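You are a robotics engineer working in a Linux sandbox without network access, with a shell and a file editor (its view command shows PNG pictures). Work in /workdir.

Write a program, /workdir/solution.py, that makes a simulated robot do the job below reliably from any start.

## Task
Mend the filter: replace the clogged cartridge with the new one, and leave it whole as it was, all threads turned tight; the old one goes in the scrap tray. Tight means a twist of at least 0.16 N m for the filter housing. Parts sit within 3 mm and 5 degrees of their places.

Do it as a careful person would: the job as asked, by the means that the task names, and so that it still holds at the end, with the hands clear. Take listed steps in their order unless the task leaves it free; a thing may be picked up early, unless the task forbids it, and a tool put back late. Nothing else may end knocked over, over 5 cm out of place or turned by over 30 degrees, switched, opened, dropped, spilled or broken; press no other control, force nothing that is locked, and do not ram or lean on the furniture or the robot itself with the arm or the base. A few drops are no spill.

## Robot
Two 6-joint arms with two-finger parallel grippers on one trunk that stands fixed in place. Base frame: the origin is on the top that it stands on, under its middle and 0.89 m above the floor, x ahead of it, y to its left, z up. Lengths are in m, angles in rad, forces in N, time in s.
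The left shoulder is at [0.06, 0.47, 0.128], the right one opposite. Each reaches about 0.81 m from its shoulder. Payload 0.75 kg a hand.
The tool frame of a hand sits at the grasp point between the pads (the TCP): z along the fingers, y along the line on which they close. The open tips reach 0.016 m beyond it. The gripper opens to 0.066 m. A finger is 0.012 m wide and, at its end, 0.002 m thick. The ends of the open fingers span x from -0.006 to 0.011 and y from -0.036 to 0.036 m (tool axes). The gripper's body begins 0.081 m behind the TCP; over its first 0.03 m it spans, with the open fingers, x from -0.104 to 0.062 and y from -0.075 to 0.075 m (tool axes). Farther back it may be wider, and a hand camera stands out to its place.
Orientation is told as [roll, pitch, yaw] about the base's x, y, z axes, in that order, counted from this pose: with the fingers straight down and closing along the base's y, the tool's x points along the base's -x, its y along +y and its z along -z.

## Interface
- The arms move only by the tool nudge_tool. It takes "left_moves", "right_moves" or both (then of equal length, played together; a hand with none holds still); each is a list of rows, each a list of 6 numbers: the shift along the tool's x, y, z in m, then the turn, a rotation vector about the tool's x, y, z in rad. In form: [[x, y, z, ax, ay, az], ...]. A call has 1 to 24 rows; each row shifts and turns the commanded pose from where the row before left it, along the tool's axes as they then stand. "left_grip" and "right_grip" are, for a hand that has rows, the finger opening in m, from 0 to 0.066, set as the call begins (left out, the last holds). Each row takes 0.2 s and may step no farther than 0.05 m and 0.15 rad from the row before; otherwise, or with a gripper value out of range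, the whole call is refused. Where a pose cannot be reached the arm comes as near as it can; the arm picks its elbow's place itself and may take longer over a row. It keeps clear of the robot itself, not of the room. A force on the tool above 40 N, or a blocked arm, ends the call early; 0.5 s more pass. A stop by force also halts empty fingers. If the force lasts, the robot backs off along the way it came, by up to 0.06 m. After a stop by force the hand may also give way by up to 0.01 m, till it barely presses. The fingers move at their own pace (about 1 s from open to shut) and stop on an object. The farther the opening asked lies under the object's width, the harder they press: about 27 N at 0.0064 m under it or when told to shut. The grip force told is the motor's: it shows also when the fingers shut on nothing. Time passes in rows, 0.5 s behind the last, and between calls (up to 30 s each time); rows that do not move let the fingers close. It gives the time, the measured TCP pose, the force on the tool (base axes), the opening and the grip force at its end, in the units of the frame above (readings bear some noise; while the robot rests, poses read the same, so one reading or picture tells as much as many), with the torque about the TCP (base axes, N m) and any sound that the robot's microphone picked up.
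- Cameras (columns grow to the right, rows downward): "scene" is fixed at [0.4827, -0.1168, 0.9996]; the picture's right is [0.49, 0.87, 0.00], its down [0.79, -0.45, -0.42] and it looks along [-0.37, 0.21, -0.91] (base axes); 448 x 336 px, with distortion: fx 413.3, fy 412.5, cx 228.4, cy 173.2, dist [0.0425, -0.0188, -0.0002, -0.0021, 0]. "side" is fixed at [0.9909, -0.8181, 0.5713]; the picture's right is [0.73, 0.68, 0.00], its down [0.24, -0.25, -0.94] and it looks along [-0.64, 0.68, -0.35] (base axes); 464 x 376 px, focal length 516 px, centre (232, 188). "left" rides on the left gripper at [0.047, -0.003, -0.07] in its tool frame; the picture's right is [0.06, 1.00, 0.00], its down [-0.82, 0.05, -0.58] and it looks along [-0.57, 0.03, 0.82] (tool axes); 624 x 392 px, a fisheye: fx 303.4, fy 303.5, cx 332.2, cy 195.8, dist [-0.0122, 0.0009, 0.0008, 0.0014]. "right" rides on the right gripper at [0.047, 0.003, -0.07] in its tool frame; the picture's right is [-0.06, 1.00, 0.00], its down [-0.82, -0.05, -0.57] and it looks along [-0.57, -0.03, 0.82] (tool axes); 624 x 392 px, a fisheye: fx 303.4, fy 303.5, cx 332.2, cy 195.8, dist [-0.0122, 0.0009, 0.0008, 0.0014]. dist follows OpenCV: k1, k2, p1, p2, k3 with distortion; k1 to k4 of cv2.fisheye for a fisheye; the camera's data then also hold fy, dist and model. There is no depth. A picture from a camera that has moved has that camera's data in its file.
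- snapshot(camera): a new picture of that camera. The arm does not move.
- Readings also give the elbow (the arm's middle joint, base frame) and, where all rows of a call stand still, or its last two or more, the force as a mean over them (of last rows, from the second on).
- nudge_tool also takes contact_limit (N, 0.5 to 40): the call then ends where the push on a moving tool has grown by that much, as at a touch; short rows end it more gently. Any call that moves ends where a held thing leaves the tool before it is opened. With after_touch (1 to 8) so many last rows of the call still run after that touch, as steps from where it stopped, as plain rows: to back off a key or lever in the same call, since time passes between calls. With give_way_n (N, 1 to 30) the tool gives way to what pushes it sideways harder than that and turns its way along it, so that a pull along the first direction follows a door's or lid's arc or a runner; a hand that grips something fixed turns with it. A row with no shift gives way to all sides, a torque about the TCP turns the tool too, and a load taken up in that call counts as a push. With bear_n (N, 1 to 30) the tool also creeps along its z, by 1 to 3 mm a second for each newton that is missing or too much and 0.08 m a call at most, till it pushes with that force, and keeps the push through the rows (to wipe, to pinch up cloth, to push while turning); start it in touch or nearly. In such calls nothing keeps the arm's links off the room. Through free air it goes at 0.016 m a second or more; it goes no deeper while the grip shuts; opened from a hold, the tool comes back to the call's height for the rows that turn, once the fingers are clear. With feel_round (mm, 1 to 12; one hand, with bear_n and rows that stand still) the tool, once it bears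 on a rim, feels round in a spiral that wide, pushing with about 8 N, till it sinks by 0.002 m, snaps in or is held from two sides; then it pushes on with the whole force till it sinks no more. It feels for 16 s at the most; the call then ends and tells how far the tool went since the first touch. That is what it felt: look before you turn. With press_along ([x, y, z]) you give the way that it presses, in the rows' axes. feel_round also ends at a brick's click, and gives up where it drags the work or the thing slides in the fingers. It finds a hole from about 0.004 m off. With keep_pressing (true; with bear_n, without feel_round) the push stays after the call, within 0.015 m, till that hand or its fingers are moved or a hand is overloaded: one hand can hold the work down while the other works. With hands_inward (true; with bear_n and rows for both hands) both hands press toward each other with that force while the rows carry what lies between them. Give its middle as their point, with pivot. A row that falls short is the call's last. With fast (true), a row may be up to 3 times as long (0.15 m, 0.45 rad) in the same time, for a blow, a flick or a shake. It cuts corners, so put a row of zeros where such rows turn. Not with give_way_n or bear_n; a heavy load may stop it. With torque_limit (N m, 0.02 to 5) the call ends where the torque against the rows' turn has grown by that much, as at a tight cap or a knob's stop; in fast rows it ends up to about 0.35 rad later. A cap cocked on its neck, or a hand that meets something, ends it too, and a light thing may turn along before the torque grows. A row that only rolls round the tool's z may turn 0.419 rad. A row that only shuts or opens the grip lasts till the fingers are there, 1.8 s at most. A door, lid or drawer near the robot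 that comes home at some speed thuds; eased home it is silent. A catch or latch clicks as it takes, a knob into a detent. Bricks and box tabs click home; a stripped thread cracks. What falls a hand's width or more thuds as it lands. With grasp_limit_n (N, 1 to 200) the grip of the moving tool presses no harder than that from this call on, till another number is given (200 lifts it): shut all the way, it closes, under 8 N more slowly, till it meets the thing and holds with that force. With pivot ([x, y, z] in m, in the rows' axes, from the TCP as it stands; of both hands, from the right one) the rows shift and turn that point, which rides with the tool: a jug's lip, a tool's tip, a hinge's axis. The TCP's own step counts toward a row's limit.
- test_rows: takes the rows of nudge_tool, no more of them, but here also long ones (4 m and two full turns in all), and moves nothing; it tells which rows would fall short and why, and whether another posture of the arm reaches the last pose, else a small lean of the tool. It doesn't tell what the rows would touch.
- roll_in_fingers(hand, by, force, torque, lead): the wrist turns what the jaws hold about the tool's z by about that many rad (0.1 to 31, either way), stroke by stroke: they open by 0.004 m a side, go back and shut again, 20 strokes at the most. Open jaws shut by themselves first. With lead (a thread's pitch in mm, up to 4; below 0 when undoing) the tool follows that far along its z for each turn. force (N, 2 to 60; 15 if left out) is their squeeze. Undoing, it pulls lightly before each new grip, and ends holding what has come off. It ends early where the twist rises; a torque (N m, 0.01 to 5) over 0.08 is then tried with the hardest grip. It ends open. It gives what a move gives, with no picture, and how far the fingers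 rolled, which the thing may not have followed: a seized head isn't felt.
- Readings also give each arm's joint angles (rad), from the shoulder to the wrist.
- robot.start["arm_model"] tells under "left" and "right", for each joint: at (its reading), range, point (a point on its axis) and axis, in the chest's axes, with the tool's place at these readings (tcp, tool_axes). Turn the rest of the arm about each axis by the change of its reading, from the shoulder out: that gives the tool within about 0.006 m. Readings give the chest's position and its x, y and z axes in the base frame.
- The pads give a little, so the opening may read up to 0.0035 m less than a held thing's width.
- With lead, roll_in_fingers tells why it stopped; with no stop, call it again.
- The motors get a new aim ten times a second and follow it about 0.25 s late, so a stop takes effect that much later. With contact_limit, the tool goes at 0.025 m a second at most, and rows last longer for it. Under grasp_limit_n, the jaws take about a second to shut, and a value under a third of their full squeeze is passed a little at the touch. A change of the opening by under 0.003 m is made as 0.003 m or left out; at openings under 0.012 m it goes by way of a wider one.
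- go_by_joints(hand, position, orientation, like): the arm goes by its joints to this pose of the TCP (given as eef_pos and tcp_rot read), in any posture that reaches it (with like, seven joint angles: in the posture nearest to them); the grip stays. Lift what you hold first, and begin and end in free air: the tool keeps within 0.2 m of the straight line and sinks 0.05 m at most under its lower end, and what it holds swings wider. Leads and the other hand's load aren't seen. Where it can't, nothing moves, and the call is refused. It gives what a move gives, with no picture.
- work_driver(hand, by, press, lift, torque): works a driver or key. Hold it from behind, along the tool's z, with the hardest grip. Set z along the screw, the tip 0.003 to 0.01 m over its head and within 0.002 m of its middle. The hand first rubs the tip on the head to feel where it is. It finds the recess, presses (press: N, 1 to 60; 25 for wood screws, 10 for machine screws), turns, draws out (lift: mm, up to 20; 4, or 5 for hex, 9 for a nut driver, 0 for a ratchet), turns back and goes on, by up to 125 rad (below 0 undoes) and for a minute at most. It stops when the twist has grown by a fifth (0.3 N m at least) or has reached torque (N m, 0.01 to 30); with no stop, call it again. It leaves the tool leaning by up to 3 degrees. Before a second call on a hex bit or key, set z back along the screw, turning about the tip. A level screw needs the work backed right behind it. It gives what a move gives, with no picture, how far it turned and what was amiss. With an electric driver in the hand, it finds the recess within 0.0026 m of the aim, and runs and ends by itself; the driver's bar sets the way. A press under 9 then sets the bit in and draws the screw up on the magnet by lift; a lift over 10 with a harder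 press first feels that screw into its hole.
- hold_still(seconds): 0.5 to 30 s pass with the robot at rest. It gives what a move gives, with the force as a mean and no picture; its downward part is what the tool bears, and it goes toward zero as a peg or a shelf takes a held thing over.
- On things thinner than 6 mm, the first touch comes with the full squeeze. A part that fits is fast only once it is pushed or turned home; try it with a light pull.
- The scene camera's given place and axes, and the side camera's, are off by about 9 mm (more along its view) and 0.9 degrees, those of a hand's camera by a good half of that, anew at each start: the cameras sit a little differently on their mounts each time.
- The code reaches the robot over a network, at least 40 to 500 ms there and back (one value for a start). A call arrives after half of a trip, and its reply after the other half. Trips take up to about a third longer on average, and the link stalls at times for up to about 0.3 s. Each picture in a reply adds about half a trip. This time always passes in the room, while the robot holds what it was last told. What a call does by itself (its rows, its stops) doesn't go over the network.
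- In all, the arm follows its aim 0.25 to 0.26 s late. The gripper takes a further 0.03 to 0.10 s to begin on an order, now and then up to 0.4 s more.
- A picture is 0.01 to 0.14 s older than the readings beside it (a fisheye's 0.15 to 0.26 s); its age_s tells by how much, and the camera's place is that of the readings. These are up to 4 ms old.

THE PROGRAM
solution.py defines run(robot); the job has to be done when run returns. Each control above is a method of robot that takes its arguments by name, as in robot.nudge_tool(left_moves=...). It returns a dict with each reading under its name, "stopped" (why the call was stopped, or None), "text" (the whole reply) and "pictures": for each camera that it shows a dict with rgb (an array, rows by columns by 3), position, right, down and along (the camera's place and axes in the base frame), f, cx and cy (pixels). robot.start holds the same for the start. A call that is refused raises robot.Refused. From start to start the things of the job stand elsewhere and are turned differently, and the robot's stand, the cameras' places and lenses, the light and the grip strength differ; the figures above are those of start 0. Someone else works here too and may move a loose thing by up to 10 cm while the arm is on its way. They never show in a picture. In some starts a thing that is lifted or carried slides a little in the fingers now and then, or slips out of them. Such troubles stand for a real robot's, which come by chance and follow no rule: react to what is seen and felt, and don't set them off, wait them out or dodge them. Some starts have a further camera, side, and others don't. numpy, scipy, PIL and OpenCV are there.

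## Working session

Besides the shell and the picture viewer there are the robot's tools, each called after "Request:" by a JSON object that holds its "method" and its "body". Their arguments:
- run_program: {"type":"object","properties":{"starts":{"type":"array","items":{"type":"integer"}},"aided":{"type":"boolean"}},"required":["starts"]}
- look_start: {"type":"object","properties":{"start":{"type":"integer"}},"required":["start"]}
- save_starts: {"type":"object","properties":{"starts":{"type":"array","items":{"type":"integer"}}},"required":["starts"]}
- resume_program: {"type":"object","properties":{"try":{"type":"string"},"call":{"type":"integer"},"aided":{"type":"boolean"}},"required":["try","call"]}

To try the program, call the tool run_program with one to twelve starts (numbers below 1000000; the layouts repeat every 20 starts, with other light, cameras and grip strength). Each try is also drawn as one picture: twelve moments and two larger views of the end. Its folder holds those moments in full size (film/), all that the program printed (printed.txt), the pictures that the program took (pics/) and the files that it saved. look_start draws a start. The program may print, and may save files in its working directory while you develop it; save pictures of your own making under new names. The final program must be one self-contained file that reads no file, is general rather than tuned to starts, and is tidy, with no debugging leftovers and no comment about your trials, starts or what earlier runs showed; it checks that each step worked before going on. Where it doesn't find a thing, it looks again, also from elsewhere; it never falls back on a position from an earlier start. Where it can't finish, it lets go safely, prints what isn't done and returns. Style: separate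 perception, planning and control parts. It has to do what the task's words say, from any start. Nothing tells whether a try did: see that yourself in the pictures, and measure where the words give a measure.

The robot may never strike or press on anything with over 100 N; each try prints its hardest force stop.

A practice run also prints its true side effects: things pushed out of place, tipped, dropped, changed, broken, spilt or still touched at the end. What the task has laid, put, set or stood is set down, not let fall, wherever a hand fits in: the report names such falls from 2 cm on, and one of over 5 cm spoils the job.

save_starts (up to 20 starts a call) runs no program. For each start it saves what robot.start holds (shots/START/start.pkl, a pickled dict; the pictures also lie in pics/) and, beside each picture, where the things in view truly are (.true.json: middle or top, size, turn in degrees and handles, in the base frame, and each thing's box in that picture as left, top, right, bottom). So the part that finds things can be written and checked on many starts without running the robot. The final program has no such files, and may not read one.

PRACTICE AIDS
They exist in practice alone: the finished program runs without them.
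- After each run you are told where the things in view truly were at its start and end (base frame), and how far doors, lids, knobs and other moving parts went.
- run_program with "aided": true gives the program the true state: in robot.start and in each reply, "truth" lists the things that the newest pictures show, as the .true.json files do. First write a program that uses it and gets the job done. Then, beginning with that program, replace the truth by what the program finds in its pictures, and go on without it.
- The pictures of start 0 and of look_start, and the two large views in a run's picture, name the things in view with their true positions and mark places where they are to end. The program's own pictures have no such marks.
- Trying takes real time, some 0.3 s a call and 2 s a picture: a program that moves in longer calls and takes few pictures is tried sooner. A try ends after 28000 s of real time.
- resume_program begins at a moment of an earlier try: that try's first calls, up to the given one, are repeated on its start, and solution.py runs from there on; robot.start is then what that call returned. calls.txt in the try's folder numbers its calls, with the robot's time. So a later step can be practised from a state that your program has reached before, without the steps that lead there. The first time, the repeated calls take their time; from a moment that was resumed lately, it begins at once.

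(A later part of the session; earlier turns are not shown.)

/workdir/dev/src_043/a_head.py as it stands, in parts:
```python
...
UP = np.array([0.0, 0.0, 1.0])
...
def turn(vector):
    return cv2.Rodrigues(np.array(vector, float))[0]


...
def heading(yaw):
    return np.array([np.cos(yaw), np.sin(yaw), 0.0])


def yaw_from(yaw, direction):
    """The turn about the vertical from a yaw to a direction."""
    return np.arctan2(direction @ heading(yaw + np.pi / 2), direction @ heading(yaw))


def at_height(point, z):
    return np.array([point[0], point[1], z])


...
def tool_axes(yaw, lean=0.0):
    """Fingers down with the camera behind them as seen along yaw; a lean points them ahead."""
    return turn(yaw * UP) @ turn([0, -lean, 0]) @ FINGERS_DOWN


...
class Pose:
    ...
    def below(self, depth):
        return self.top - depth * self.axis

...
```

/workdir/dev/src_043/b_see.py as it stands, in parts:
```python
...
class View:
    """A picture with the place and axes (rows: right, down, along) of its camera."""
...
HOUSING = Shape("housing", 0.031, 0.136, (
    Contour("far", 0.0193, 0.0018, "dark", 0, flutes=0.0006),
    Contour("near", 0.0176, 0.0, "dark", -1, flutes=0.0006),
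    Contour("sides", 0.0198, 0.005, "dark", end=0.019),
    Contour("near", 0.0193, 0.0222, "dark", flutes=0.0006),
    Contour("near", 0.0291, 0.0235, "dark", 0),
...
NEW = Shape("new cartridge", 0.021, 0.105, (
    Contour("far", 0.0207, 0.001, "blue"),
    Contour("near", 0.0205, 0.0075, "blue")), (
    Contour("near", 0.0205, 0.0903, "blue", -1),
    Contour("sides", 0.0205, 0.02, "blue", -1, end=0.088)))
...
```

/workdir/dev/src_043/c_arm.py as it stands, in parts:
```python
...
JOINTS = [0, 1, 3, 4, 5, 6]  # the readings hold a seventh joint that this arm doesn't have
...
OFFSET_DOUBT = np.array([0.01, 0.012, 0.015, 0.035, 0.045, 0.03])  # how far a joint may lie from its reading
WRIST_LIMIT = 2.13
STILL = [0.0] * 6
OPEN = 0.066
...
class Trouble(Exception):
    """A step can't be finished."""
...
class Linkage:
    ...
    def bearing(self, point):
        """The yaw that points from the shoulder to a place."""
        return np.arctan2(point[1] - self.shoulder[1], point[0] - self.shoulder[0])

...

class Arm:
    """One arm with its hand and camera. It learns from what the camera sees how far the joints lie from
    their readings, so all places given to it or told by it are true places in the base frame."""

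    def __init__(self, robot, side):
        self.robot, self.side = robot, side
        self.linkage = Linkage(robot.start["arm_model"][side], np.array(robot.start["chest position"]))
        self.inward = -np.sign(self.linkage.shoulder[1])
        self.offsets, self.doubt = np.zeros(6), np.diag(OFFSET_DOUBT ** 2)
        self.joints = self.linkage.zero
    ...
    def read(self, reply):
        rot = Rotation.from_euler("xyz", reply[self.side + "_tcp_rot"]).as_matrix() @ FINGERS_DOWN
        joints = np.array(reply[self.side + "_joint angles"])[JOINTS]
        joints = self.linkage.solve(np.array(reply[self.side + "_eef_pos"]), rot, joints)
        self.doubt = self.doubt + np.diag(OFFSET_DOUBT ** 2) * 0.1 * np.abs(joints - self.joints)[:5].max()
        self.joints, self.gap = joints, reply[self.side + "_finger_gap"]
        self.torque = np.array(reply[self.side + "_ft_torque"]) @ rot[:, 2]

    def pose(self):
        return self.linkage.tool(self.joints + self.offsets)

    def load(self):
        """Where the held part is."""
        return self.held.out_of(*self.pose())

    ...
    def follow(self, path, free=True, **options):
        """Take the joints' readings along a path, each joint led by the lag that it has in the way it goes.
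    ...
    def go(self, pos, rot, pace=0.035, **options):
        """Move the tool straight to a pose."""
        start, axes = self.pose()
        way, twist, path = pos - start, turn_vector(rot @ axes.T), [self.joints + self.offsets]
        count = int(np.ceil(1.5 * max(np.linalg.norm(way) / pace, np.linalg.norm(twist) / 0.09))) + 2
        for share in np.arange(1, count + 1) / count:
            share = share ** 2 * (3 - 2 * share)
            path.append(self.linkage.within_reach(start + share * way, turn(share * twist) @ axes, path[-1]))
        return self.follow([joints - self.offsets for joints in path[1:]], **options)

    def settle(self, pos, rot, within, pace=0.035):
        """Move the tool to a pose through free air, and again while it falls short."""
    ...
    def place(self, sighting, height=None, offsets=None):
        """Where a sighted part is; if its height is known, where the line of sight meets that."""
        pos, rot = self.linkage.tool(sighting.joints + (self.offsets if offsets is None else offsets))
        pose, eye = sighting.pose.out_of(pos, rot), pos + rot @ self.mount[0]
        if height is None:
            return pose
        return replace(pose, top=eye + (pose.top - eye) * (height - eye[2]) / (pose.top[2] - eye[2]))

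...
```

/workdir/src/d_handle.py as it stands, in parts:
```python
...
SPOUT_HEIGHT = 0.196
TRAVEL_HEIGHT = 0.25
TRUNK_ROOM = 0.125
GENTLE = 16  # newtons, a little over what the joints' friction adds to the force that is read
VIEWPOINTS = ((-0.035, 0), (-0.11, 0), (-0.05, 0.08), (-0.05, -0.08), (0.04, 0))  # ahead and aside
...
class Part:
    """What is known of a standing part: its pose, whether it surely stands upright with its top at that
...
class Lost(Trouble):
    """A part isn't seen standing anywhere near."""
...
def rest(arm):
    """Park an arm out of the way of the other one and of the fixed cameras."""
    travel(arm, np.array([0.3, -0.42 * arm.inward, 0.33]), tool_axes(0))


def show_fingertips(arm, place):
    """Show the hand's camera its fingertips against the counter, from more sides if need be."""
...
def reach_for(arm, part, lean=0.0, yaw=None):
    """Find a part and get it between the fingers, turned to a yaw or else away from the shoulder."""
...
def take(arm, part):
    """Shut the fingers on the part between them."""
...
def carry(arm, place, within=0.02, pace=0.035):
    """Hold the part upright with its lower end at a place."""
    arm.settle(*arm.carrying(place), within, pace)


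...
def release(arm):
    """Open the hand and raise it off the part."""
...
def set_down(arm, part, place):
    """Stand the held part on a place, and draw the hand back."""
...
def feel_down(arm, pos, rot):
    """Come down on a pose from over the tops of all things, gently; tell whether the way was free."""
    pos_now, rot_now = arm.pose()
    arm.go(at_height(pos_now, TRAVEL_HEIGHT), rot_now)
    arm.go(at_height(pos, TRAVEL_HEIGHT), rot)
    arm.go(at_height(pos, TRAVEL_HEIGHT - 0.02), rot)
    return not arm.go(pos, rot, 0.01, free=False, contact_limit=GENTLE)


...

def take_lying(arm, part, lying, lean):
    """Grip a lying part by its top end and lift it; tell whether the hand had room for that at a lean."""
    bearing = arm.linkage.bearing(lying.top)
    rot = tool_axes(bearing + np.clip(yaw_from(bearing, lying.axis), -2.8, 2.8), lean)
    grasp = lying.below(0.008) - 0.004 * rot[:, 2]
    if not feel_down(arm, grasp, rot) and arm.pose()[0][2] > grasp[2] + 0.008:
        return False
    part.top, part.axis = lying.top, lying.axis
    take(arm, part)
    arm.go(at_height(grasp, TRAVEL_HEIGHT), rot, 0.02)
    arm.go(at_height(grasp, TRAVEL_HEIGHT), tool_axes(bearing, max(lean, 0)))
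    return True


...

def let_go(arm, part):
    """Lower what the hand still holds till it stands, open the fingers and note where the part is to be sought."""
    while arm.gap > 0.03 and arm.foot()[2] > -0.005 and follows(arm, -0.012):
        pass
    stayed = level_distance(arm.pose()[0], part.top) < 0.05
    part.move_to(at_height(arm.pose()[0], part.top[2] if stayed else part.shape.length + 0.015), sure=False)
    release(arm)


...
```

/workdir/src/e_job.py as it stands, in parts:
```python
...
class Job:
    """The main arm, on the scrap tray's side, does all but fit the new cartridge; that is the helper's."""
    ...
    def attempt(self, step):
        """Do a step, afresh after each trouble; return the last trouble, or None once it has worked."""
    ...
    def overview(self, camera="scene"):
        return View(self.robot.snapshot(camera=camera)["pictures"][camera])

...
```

View /workdir/runs/048_start1/film.png

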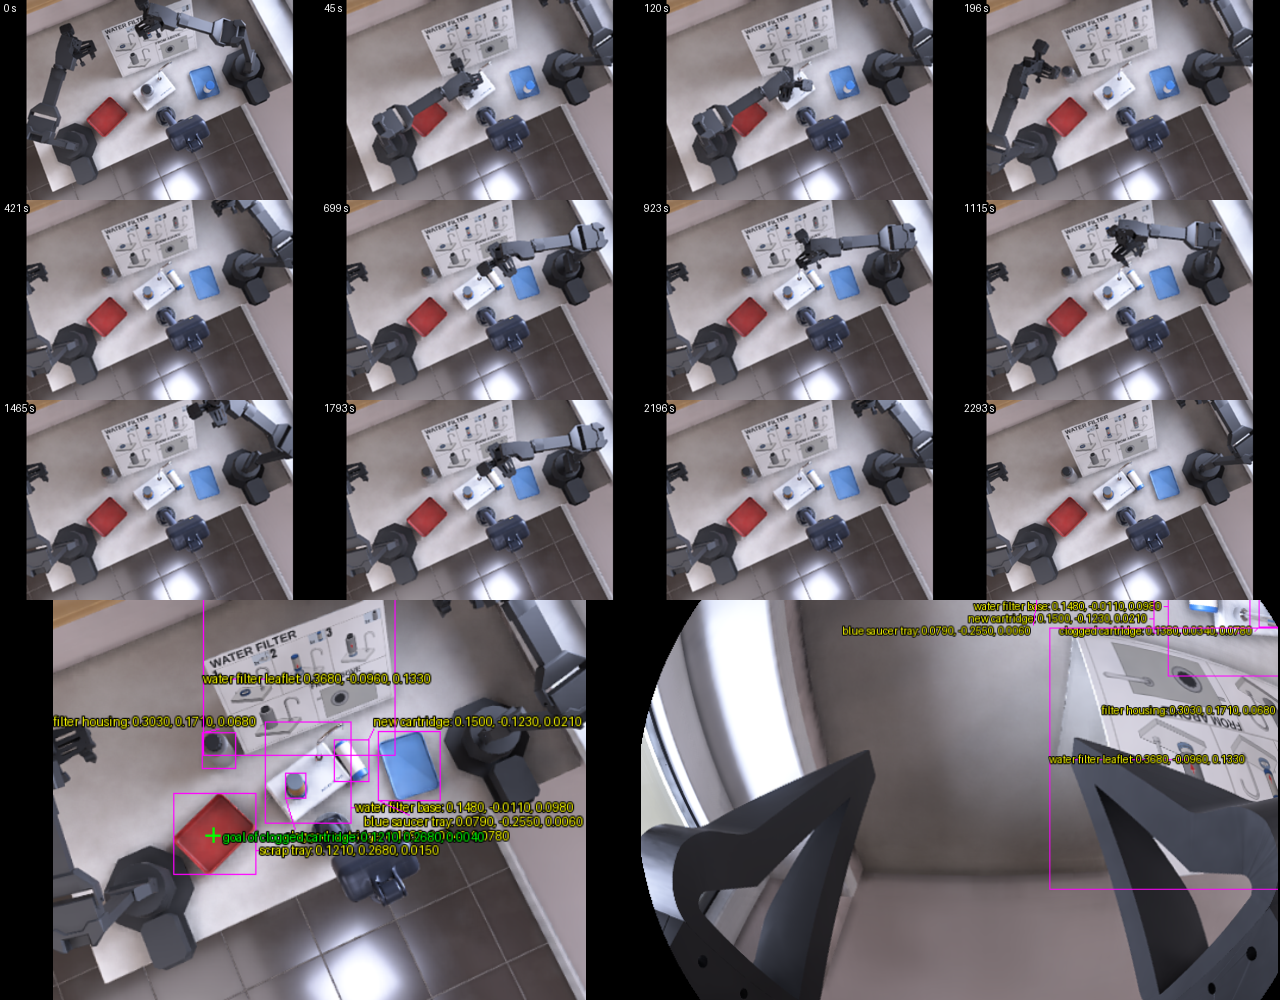

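View /workdir/runs/048_start17/film.png

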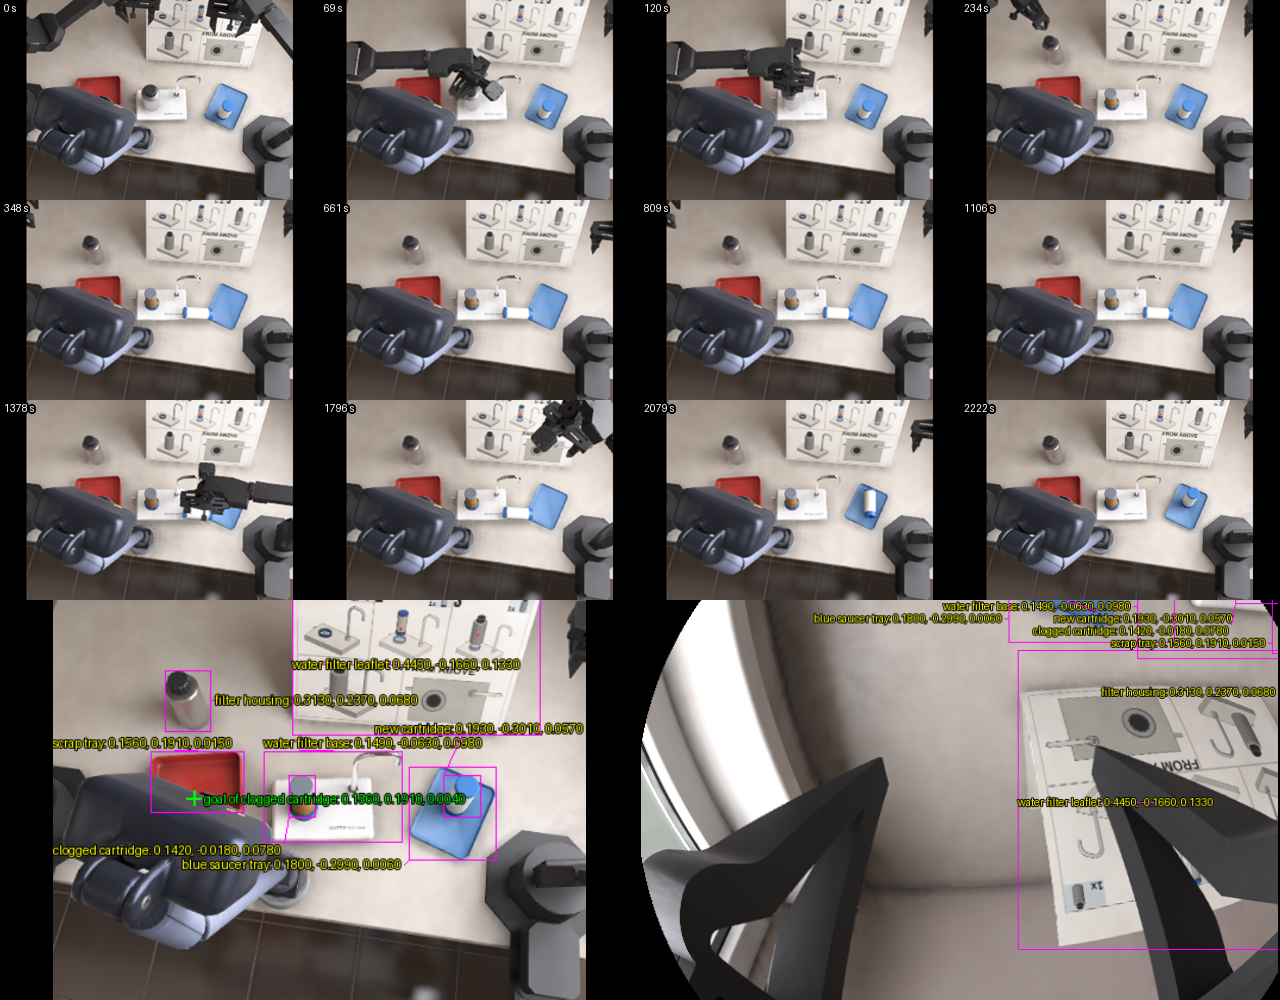

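View /workdir/runs/048_start3/film.png

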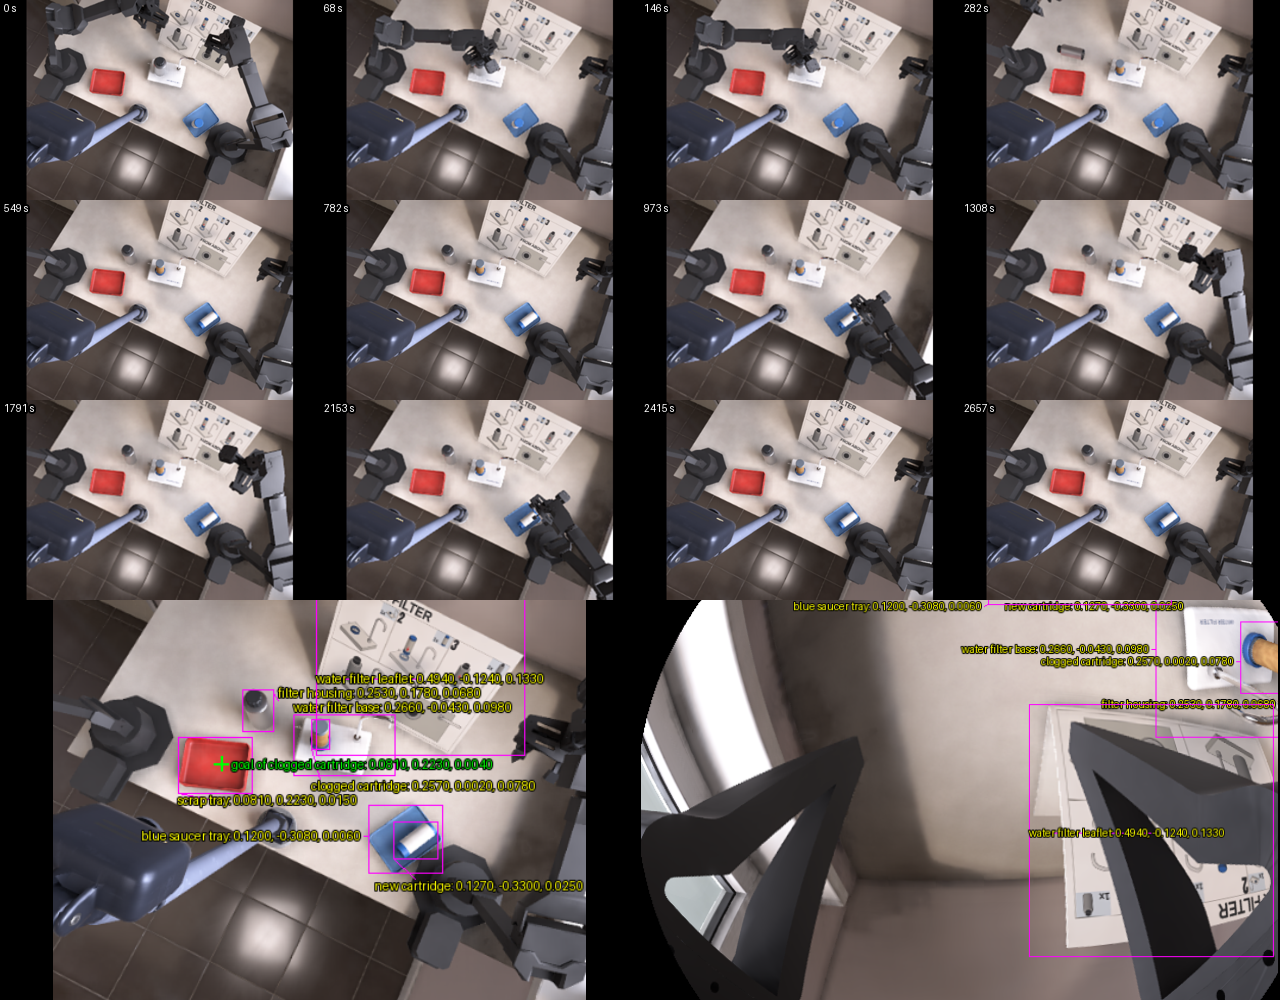

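```bash
cd /workdir && for s in 1 3 17; do echo == $s; grep -n "lying new\|dropped\|tray " runs/048_start$s/trace.txt | cut -c1-220 | head -12; done; grep -h "feel_down" runs/048_start*/trace.txt | grep "STOP stopped" | awk '{print}' | sed 's/.*p \[\([^]]*\)\].*row \([0-9]*\).*/\1 row \2/' | awk -F'[ ,]+' '$3>205' | head -40; grep -n "out of reach" runs/048_start2/trace.txt runs/048_start6/trace.txt runs/048_start9/trace.txt | cut -c1-260 | head -20
```

```text
== 1
4:   tray red 1 [128.0, 264.0, 0.0] [0.121, 0.268, 0.015]
5:   tray blue 1 [92.0, -264.0, 0.0] [0.079, -0.255, 0.006]
137:===== dropped housing [301.5, 209.0, 136.0]
177:===== dropped new cartridge [41.8, -251.8, 109.0]
201:   pic41 lying new cartridge sup 0.52 flipped 0.43 top [117.6, -139.0, 4.6] axis [-0.98 -0.14  0.15] ([0.15, -0.123, 0.021], 90, 'err', [19.0, -8.9, -24.0])
202:   pic42 lying new cartridge sup 0.62 flipped 0.61 top [183.8, -127.8, 28.9] axis [0.99 0.17 0.  ] ([0.15, -0.123, 0.021], 90, 'err', [-18.0, -13.5, 7.9])
205:   pic43 lying new cartridge sup 0.48 flipped 0.28 top [207.1, -125.6, 18.8] axis [ 0.99  0.12 -0.04] ([0.15, -0.123, 0.021], 90, 'err', [5.0, -8.7, 0.1])
208:   pic44 lying new cartridge sup 0.57 flipped 0.52 top [203.0, -98.8, 8.9] axis [ 0.99  0.12 -0.04] ([0.15, -0.123, 0.021], 90, 'err', [0.9, 18.1, -10.3])
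213:   pic45 lying new cartridge sup 0.68 flipped 0.49 top [203.4, -116.2, 22.2] axis [ 1.    0.09 -0.  ] ([0.15, -0.123, 0.021], 90, 'err', [1.2, 1.9, 1.3])
218:   pic46 lying new cartridge sup 0.64 flipped 0.35 top [203.5, -116.7, 21.7] axis [ 1.    0.09 -0.01] ([0.15, -0.123, 0.021], 90, 'err', [1.2, 1.5, 1.2])
238:   pic47 lying new cartridge sup 0.52 flipped 0.43 top [117.8, -139.0, 3.6] axis [-0.98 -0.13  0.14] ([0.15, -0.123, 0.021], 90, 'err', [19.3, -8.9, -25.0])
239:   pic48 lying new cartridge sup 0.61 flipped 0.61 top [183.8, -127.6, 28.8] axis [ 0.99  0.17 -0.  ] ([0.15, -0.123, 0.021], 90, 'err', [-18.0, -13.5, 7.9])
== 3
4:   tray red 1 [72.0, 236.0, 0.0] [0.081, 0.223, 0.015]
5:   tray blue 1 [100.0, -300.0, 0.0] [0.113, -0.303, 0.006]
144:===== dropped housing [246.8, 178.9, 136.0]
240:===== dropped new cartridge [93.6, -287.3, 109.0]
263:   pic53 lying new cartridge sup 0.52 flipped 0.45 top [74.8, -305.9, 22.9] axis [-0.87  0.48  0.07] ([0.127, -0.33, 0.025], 90, 'err', [-6.3, -1.1, -5.9])
264:   pic54 lying new cartridge sup 0.64 flipped 0.51 top [218.9, -336.4, 12.5] axis [ 0.84 -0.54  0.05] ([0.127, -0.33, 0.025], 90, 'err', [47.8, 21.9, -15.4])
267:   pic55 lying new cartridge sup 0.26 flipped 0.24 top [165.3, -363.5, 24.3] axis [ 0.79 -0.61 -0.04] ([0.127, -0.33, 0.025], 90, 'err', [-3.2, -1.4, 1.1])
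270:   pic56 lying new cartridge sup 0.76 flipped 0.59 top [188.0, -360.5, 28.7] axis [ 0.89 -0.46  0.02] ([0.127, -0.33, 0.025], 90, 'err', [14.4, -6.4, 2.6])
275:   pic57 lying new cartridge sup 0.75 flipped 0.44 top [183.1, -360.1, 26.0] axis [ 0.88 -0.47  0.02] ([0.127, -0.33, 0.025], 90, 'err', [9.9, -5.2, -0.1])
280:   pic58 lying new cartridge sup 0.59 flipped 0.34 top [184.2, -359.0, 24.2] axis [ 0.88 -0.47 -0.01] ([0.127, -0.33, 0.025], 90, 'err', [10.8, -4.5, -0.3])
300:   pic59 lying new cartridge sup 0.52 flipped 0.45 top [74.8, -306.2, 23.4] axis [-0.87  0.48  0.1 ] ([0.127, -0.33, 0.025], 90, 'err', [-6.3, -1.1, -6.9])
301:   pic60 lying new cartridge sup 0.64 flipped 0.51 top [215.7, -337.3, 14.1] axis [ 0.85 -0.53  0.05] ([0.127, -0.33, 0.025], 90, 'err', [44.1, 20.4, -13.6])
== 17
4:   tray red 1 [180.0, 184.0, 0.0] [0.156, 0.191, 0.015]
5:   tray blue 1 [196.0, -308.0, 0.0] [0.18, -0.299, 0.006]
143:===== dropped housing [331.6, 194.8, 136.0]
184:===== dropped new cartridge [144.4, -286.1, 109.0]
208:   pic43 lying new cartridge sup 0.67 flipped 0.55 top [147.8, -150.8, 7.4] axis [-0.11  0.99  0.09] ([0.124, -0.19, 0.038], 79, 'err', [29.6, -12.8, -35.2])
209:   pic44 lying new cartridge sup 0.40 flipped 0.39 top [180.8, 26.5, 102.9] axis [0.48 0.37 0.79] ([0.124, -0.19, 0.038], 79, 'err', [31.4, 197.2, 23.2])
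212:   pic45 lying new cartridge sup 0.37 flipped 0.36 top [143.8, -37.1, 99.2] axis [-0.29 -0.63  0.72] ([0.124, -0.19, 0.038], 79, 'err', [34.9, 186.0, 23.3])
215:   pic46 lying new cartridge sup 0.66 flipped 0.54 top [115.1, -137.9, 41.0] axis [-0.16  0.97  0.18] ([0.124, -0.19, 0.038], 79, 'err', [-0.2, 1.2, -6.4])
220:   pic47 lying new cartridge sup 0.64 flipped 0.51 top [114.6, -138.5, 46.8] axis [-0.15  0.97  0.17] ([0.124, -0.19, 0.038], 79, 'err', [-1.4, 0.4, -0.3])
225:   pic48 lying new cartridge sup 0.49 flipped 0.39 top [121.0, -136.8, 38.2] axis [-0.08  1.    0.05] ([0.124, -0.19, 0.038], 79, 'err', [1.1, 0.9, -2.4])
245:   pic49 lying new cartridge sup 0.67 flipped 0.56 top [149.0, -151.3, 4.4] axis [-0.11  0.99  0.08] ([0.124, -0.19, 0.038], 79, 'err', [30.6, -13.3, -37.8])
246:   pic50 lying new cartridge sup 0.41 flipped 0.34 top [140.8, 171.0, 22.4] axis [-0.97  0.23  0.02] ([0.124, -0.19, 0.038], 79, 'err', [67.9, 349.0, -16.8])
192.9, -118.0, 207.1 row 10
195.7, -119.0, 209.5 row 10
193.7, -117.9, 207.8 row 10
195.7, -119.7, 209.3 row 9
193.7, -119.4, 207.3 row 10
193.9, -118.2, 207.9 row 10
193.9, -119.4, 208.0 row 10
193.7, -118.7, 207.7 row 10
193.7, -117.6, 207.7 row 10
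193.9, -118.1, 207.9 row 10
194.5, -119.4, 208.7 row 10
394.1, 22.7, 227.0 row 5
392.6, 20.7, 231.1 row 2
339.2, 9.4, 227.0 row 3
340.5, 11.7, 227.6 row 2
492.0, 271.2, 224.7 row 3
369.8, 160.2, 207.9 row 7
370.8, 161.5, 215.9 row 6
149.0, 26.1, 224.2 row 4
145.2, 26.9, 226.8 row 3
143.7, 28.9, 227.8 row 2
223.9, 35.0, 225.2 row 6
146.7, 27.2, 222.8 row 4
149.7, 24.6, 224.6 row 3
217.8, 54.5, 225.7 row 2
140.7, 28.0, 221.3 row 5
111.1, 58.9, 224.6 row 6
71.4, 61.5, 222.8 row 7
runs/048_start2/trace.txt:352:#332 t1134 l spot/travel/go n6   p [18.5, -83.1, 240.6] gap 65.5 Fz -1.7 Tz 0.03 STOP out of reach ["left joints allow a turn about the tool's z of: [0.0, -4.538]"]
runs/048_start2/trace.txt:353:!!!!! TROUBLE the left arm was stopped: out of reach
runs/048_start2/trace.txt:355:#334 t1135 l attempt/free_hands/go n5   p [18.7, -83.0, 242.5] gap 65.5 Fz -4.2 Tz 0.11 STOP out of reach ["left joints allow a turn about the tool's z of: [0.0, -4.538]"]
runs/048_start6/trace.txt:639:#639 t2735 r rest/travel/go n53   p [186.4, -114.3, 280.2] gap 65.9 Fz 3.5 Tz 0.05 STOP out of reach ["right joints allow a turn about the tool's z of: [6.109, 0.0]"]
runs/048_start6/trace.txt:640:!!!!! TROUBLE the right arm was stopped: out of reach
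runs/048_start6/trace.txt:646:#645 t2743 r rest/travel/go n38   p [187.7, -116.7, 280.4] gap 65.9 Fz -4.2 Tz -0.07 STOP out of reach ["right joints allow a turn about the tool's z of: [6.109, 0.0]"]
runs/048_start6/trace.txt:647:!!!!! TROUBLE the right arm was stopped: out of reach
runs/048_start6/trace.txt:653:#651 t2750 r rest/travel/go n38   p [188.4, -117.4, 284.8] gap 65.9 Fz -3.8 Tz -0.01 STOP out of reach ["right joints allow a turn about the tool's z of: [6.109, 0.0]"]
runs/048_start6/trace.txt:654:!!!!! TROUBLE the right arm was stopped: out of reach
runs/048_start6/trace.txt:659:#656 t2756 r rest/travel/go n38   p [189.8, -117.2, 289.7] gap 65.9 Fz -5.0 Tz -0.02 STOP out of reach ["right joints allow a turn about the tool's z of: [6.109, 0.0]"]
runs/048_start9/trace.txt:535:#527 t2219 r take_lying/feel_down/go n53   p [175.3, -349.0, 250.6] gap 66.1 Fz 3.8 Tz 0.12 STOP out of reach ["right joints allow a turn about the tool's z of: [6.109, 0.0]"]
runs/048_start9/trace.txt:536:!!!!! TROUBLE the right arm was stopped: out of reach
runs/048_start9/trace.txt:542:#533 t2228 r rest/travel/go n48   p [174.6, -346.4, 249.5] gap 66.1 Fz -2.3 Tz 0.08 STOP out of reach ["right joints allow a turn about the tool's z of: [6.109, 0.0]"]
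runs/048_start9/trace.txt:543:!!!!! TROUBLE the right arm was stopped: out of reach
runs/048_start9/trace.txt:548:#538 t2235 r rest/travel/go n47   p [175.8, -341.9, 254.1] gap 66.1 Fz -3.0 Tz 0.11 STOP out of reach ["right joints allow a turn about the tool's z of: [6.109, 0.0]"]
runs/048_start9/trace.txt:549:!!!!! TROUBLE the right arm was stopped: out of reach
runs/048_start9/trace.txt:554:#543 t2242 r rest/travel/go n46   p [175.8, -337.9, 258.2] gap 66.1 Fz -4.0 Tz -0.03 STOP out of reach ["right joints allow a turn about the tool's z of: [6.109, 0.0]"]
```

```bash
cd /workdir && rm -rf dev/src_048 && cp -r src dev/src_048 && python3 - <<'EOF'
import re
p='src/c_arm.py'; s=open(p).read()
s=s.replace("WRIST_LIMIT = 2.13\n","WRIST_LIMIT, ROLL_LIMIT = 2.13, 3.0\n")
s=s.replace('''        return self.follow([joints - self.offsets for joints in path[1:]], **options)

    def settle''','''        return self.follow(unwound(np.array(path) - self.offsets), **options)

    def settle''')
s=s.replace('''class Arm:
    """One arm''','''def unwound(path):
    """The rest of a path of the joints after its start, within the last joint's range. If that joint would
    wind up but can get there the other way round, it turns so first."""
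    start, roll = path[0], path[-1, 5]
    if abs(roll) < 2 * np.pi - ROLL_LIMIT:
        return [np.r_[joints[:5], np.clip(joints[5], -ROLL_LIMIT, ROLL_LIMIT)] for joints in path[1:]]
    roll -= 2 * np.pi * np.sign(roll)
    return [*np.linspace(start, np.r_[start[:5], roll], 48)[1:], *(np.r_[joints[:5], roll] for joints in path[1:])]


class Arm:
    """One arm''')
open(p,'w').write(s)

p='src/d_handle.py'; s=open(p).read()
s=s.replace('''    return not arm.go(pos, rot, 0.01, free=False, contact_limit=GENTLE)
''','''    stopped = arm.go(pos, rot, 0.01, free=False, contact_limit=GENTLE)
    if stopped and arm.pose()[0][2] > SPOUT_HEIGHT + 0.02:  # so high up, it is the joints' friction that is felt
        stopped = arm.go(pos, rot, 0.01, free=False, contact_limit=1.5 * GENTLE)
    return not stopped
''')
a=s.index("def take_lying"); b=s.index("def let_go")
s=s[:a]+'''def grips_on(part, lying):
    """Ways to grip a lying part, best first: how far under its top, and the fingers' lean toward that and aside."""
    leans = (-0.45, 0.0, 0.45) if lying.axis[2] < 0.4 else (0.0, 0.45, -0.45)
    grips = [(END_GRIP, lean, 0.0) for lean in leans] + [(END_GRIP, leans[0], aside) for aside in (-0.35, 0.35)]
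    if part.shape is not HOUSING:
        grips += [(part.shape.length - END_GRIP, 0.45, aside) for aside in (0.0, -0.35, 0.35)]
    return grips


def take_lying(arm, part, lying, depth, lean, aside):
    """Grip a lying part in one of these ways and lift it; tell whether the hand had room for that."""
    yaw = yaw_from(0.0, lying.axis)
    rot = turn(aside * heading(yaw)) @ tool_axes(yaw, lean)
    grasp = lying.below(depth) - 0.004 * rot[:, 2]
    if not feel_down(arm, grasp, rot) and arm.pose()[0][2] > grasp[2] + 0.008:
        return False
    part.top, part.axis = lying.top, lying.axis
    take(arm, part)
    arm.go(at_height(grasp, TRAVEL_HEIGHT), rot, 0.02)
    arm.go(at_height(grasp, TRAVEL_HEIGHT), tool_axes(arm.linkage.bearing(grasp), max(lean, 0)))
    return True


def stand_up(arm, part, lying, place):
    """Stand a lying part on a place. The fingers have to hold its top and lean toward its foot for that; where
    there is no room for it, the part is only laid on the place, to be sought again."""
    grip = next((grip for grip in grips_on(part, lying) if take_lying(arm, part, lying, *grip)), None)
    if grip is None:
        raise Trouble(f"the {part.shape.name} lies where the hand can't get at it")
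    depth, lean, _ = grip
    if depth > END_GRIP or arm.held.axis[2] > -0.25:
        feel_down(arm, place + [0.4 * part.shape.length, 0, part.shape.radius], tool_axes(0, lean))
        release(arm)
        raise Lost(part)
    arm.go(at_height(place, TRAVEL_HEIGHT), tool_axes(0))
    carry(arm, place + 0.08 * UP)
    set_down(arm, part, place)


'''+s[b:]
s=s.replace("GENTLE = 16 ","END_GRIP = 0.008\nGENTLE = 16 ")
open(p,'w').write(s)
EOF
cat > dev/exp_res.py <<'EOF'

# ---- practice only: go on from the moment after a deliberate drop of the new cartridge
def _run0(robot):
    now = robot.start
    best = min((1, 3, 17, 6), key=lambda n: np.abs(np.array(pickle.load(open(f"/workdir/shots/{n}/start.pkl", "rb"))["pictures"]["scene"]["position"]) - robot.snapshot(camera="scene")["pictures"]["scene"]["position"]).sum())
    print("start", best)
    robot.start = pickle.load(open(f"/workdir/shots/{best}/start.pkl", "rb"))
    job = Job(robot)
    for arm in job.arms:
        arm.joints = np.array(now[arm.side + "_joint angles"])[JOINTS]; arm.read(now); arm.aim = arm.joints
    job.main, job.helper = job.arms
    job.spares_tray = np.array({1: [0.092, -0.264, 0], 3: [0.1, -0.3, 0], 17: [0.196, -0.308, 0], 6: [0.1, -0.3, 0]}[best])
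    job.views = [View(robot.start["pictures"]["scene"])]
    arm = job.helper; new = job.parts[NEW] = Part(NEW, at_height(job.spares_tray, 0.109)); new.sure = False
    if best == 6:
        rest(arm); print(arm.joints); return
    show_fingertips(arm, new.top)
    def step():
        reach_for(arm, new, 0.1, 0.0)
        print("standing at", new.top)
    global ATTEMPTS
    ATTEMPTS = 5
    print("result", job.attempt(step)); release(arm); rest(arm); job.overview()
EOF
./build.sh dev dev/exp_res.py; awk 'length>120' src/*.py
```

```text
1546 solution.py
```

Request:
{"method": "resume_program", "body": {"try": "048_start1", "call": 170, "aided": true}}

```text
start 1: the program ran to its end; ended at 852 s after 146 calls; force stops 0; side effects: none; picture: runs/049_start1/film.png
truly, at the start (base frame, m): water filter base middle [0.148, -0.011, 0.098], turned -77.0 degrees; new cartridge middle [0.042, -0.251, 0.057], turned -97.0 degrees; filter housing middle [0.138, 0.034, 0.093], turned -77.0 degrees; scrap top [0.121, 0.268, 0.004], turned -68.0 degrees; water filter leaflet middle [0.368, -0.096, 0.133], turned -93.0 degrees; scrap tray middle [0.121, 0.268, 0.015], turned -68.0 degrees; blue saucer tray middle [0.079, -0.255, 0.006], turned -97.0 degrees
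truly, at the end (base frame, m): water filter base middle [0.149, -0.008, 0.098], turned -78.0 degrees; new cartridge middle [0.083, -0.253, 0.057], turned -142.0 degrees; filter housing middle [0.303, 0.171, 0.068], turned 46.0 degrees; clogged cartridge middle [0.139, 0.037, 0.078], turned -77.0 degrees; scrap top [0.121, 0.268, 0.004], turned -68.0 degrees; scrap tray middle [0.121, 0.268, 0.015], turned -68.0 degrees; water filter leaflet middle [0.374, -0.096, 0.133], turned -91.0 degrees; blue saucer tray middle [0.08, -0.254, 0.006], turned -96.0 degrees
start 1
trouble at call 17 the new cartridge can't be found
trouble at call 83 the fingers have missed the new cartridge
standing at [ 0.0821 -0.2565  0.109 ]
result None
calls 146 pics 29 t 851.6
```

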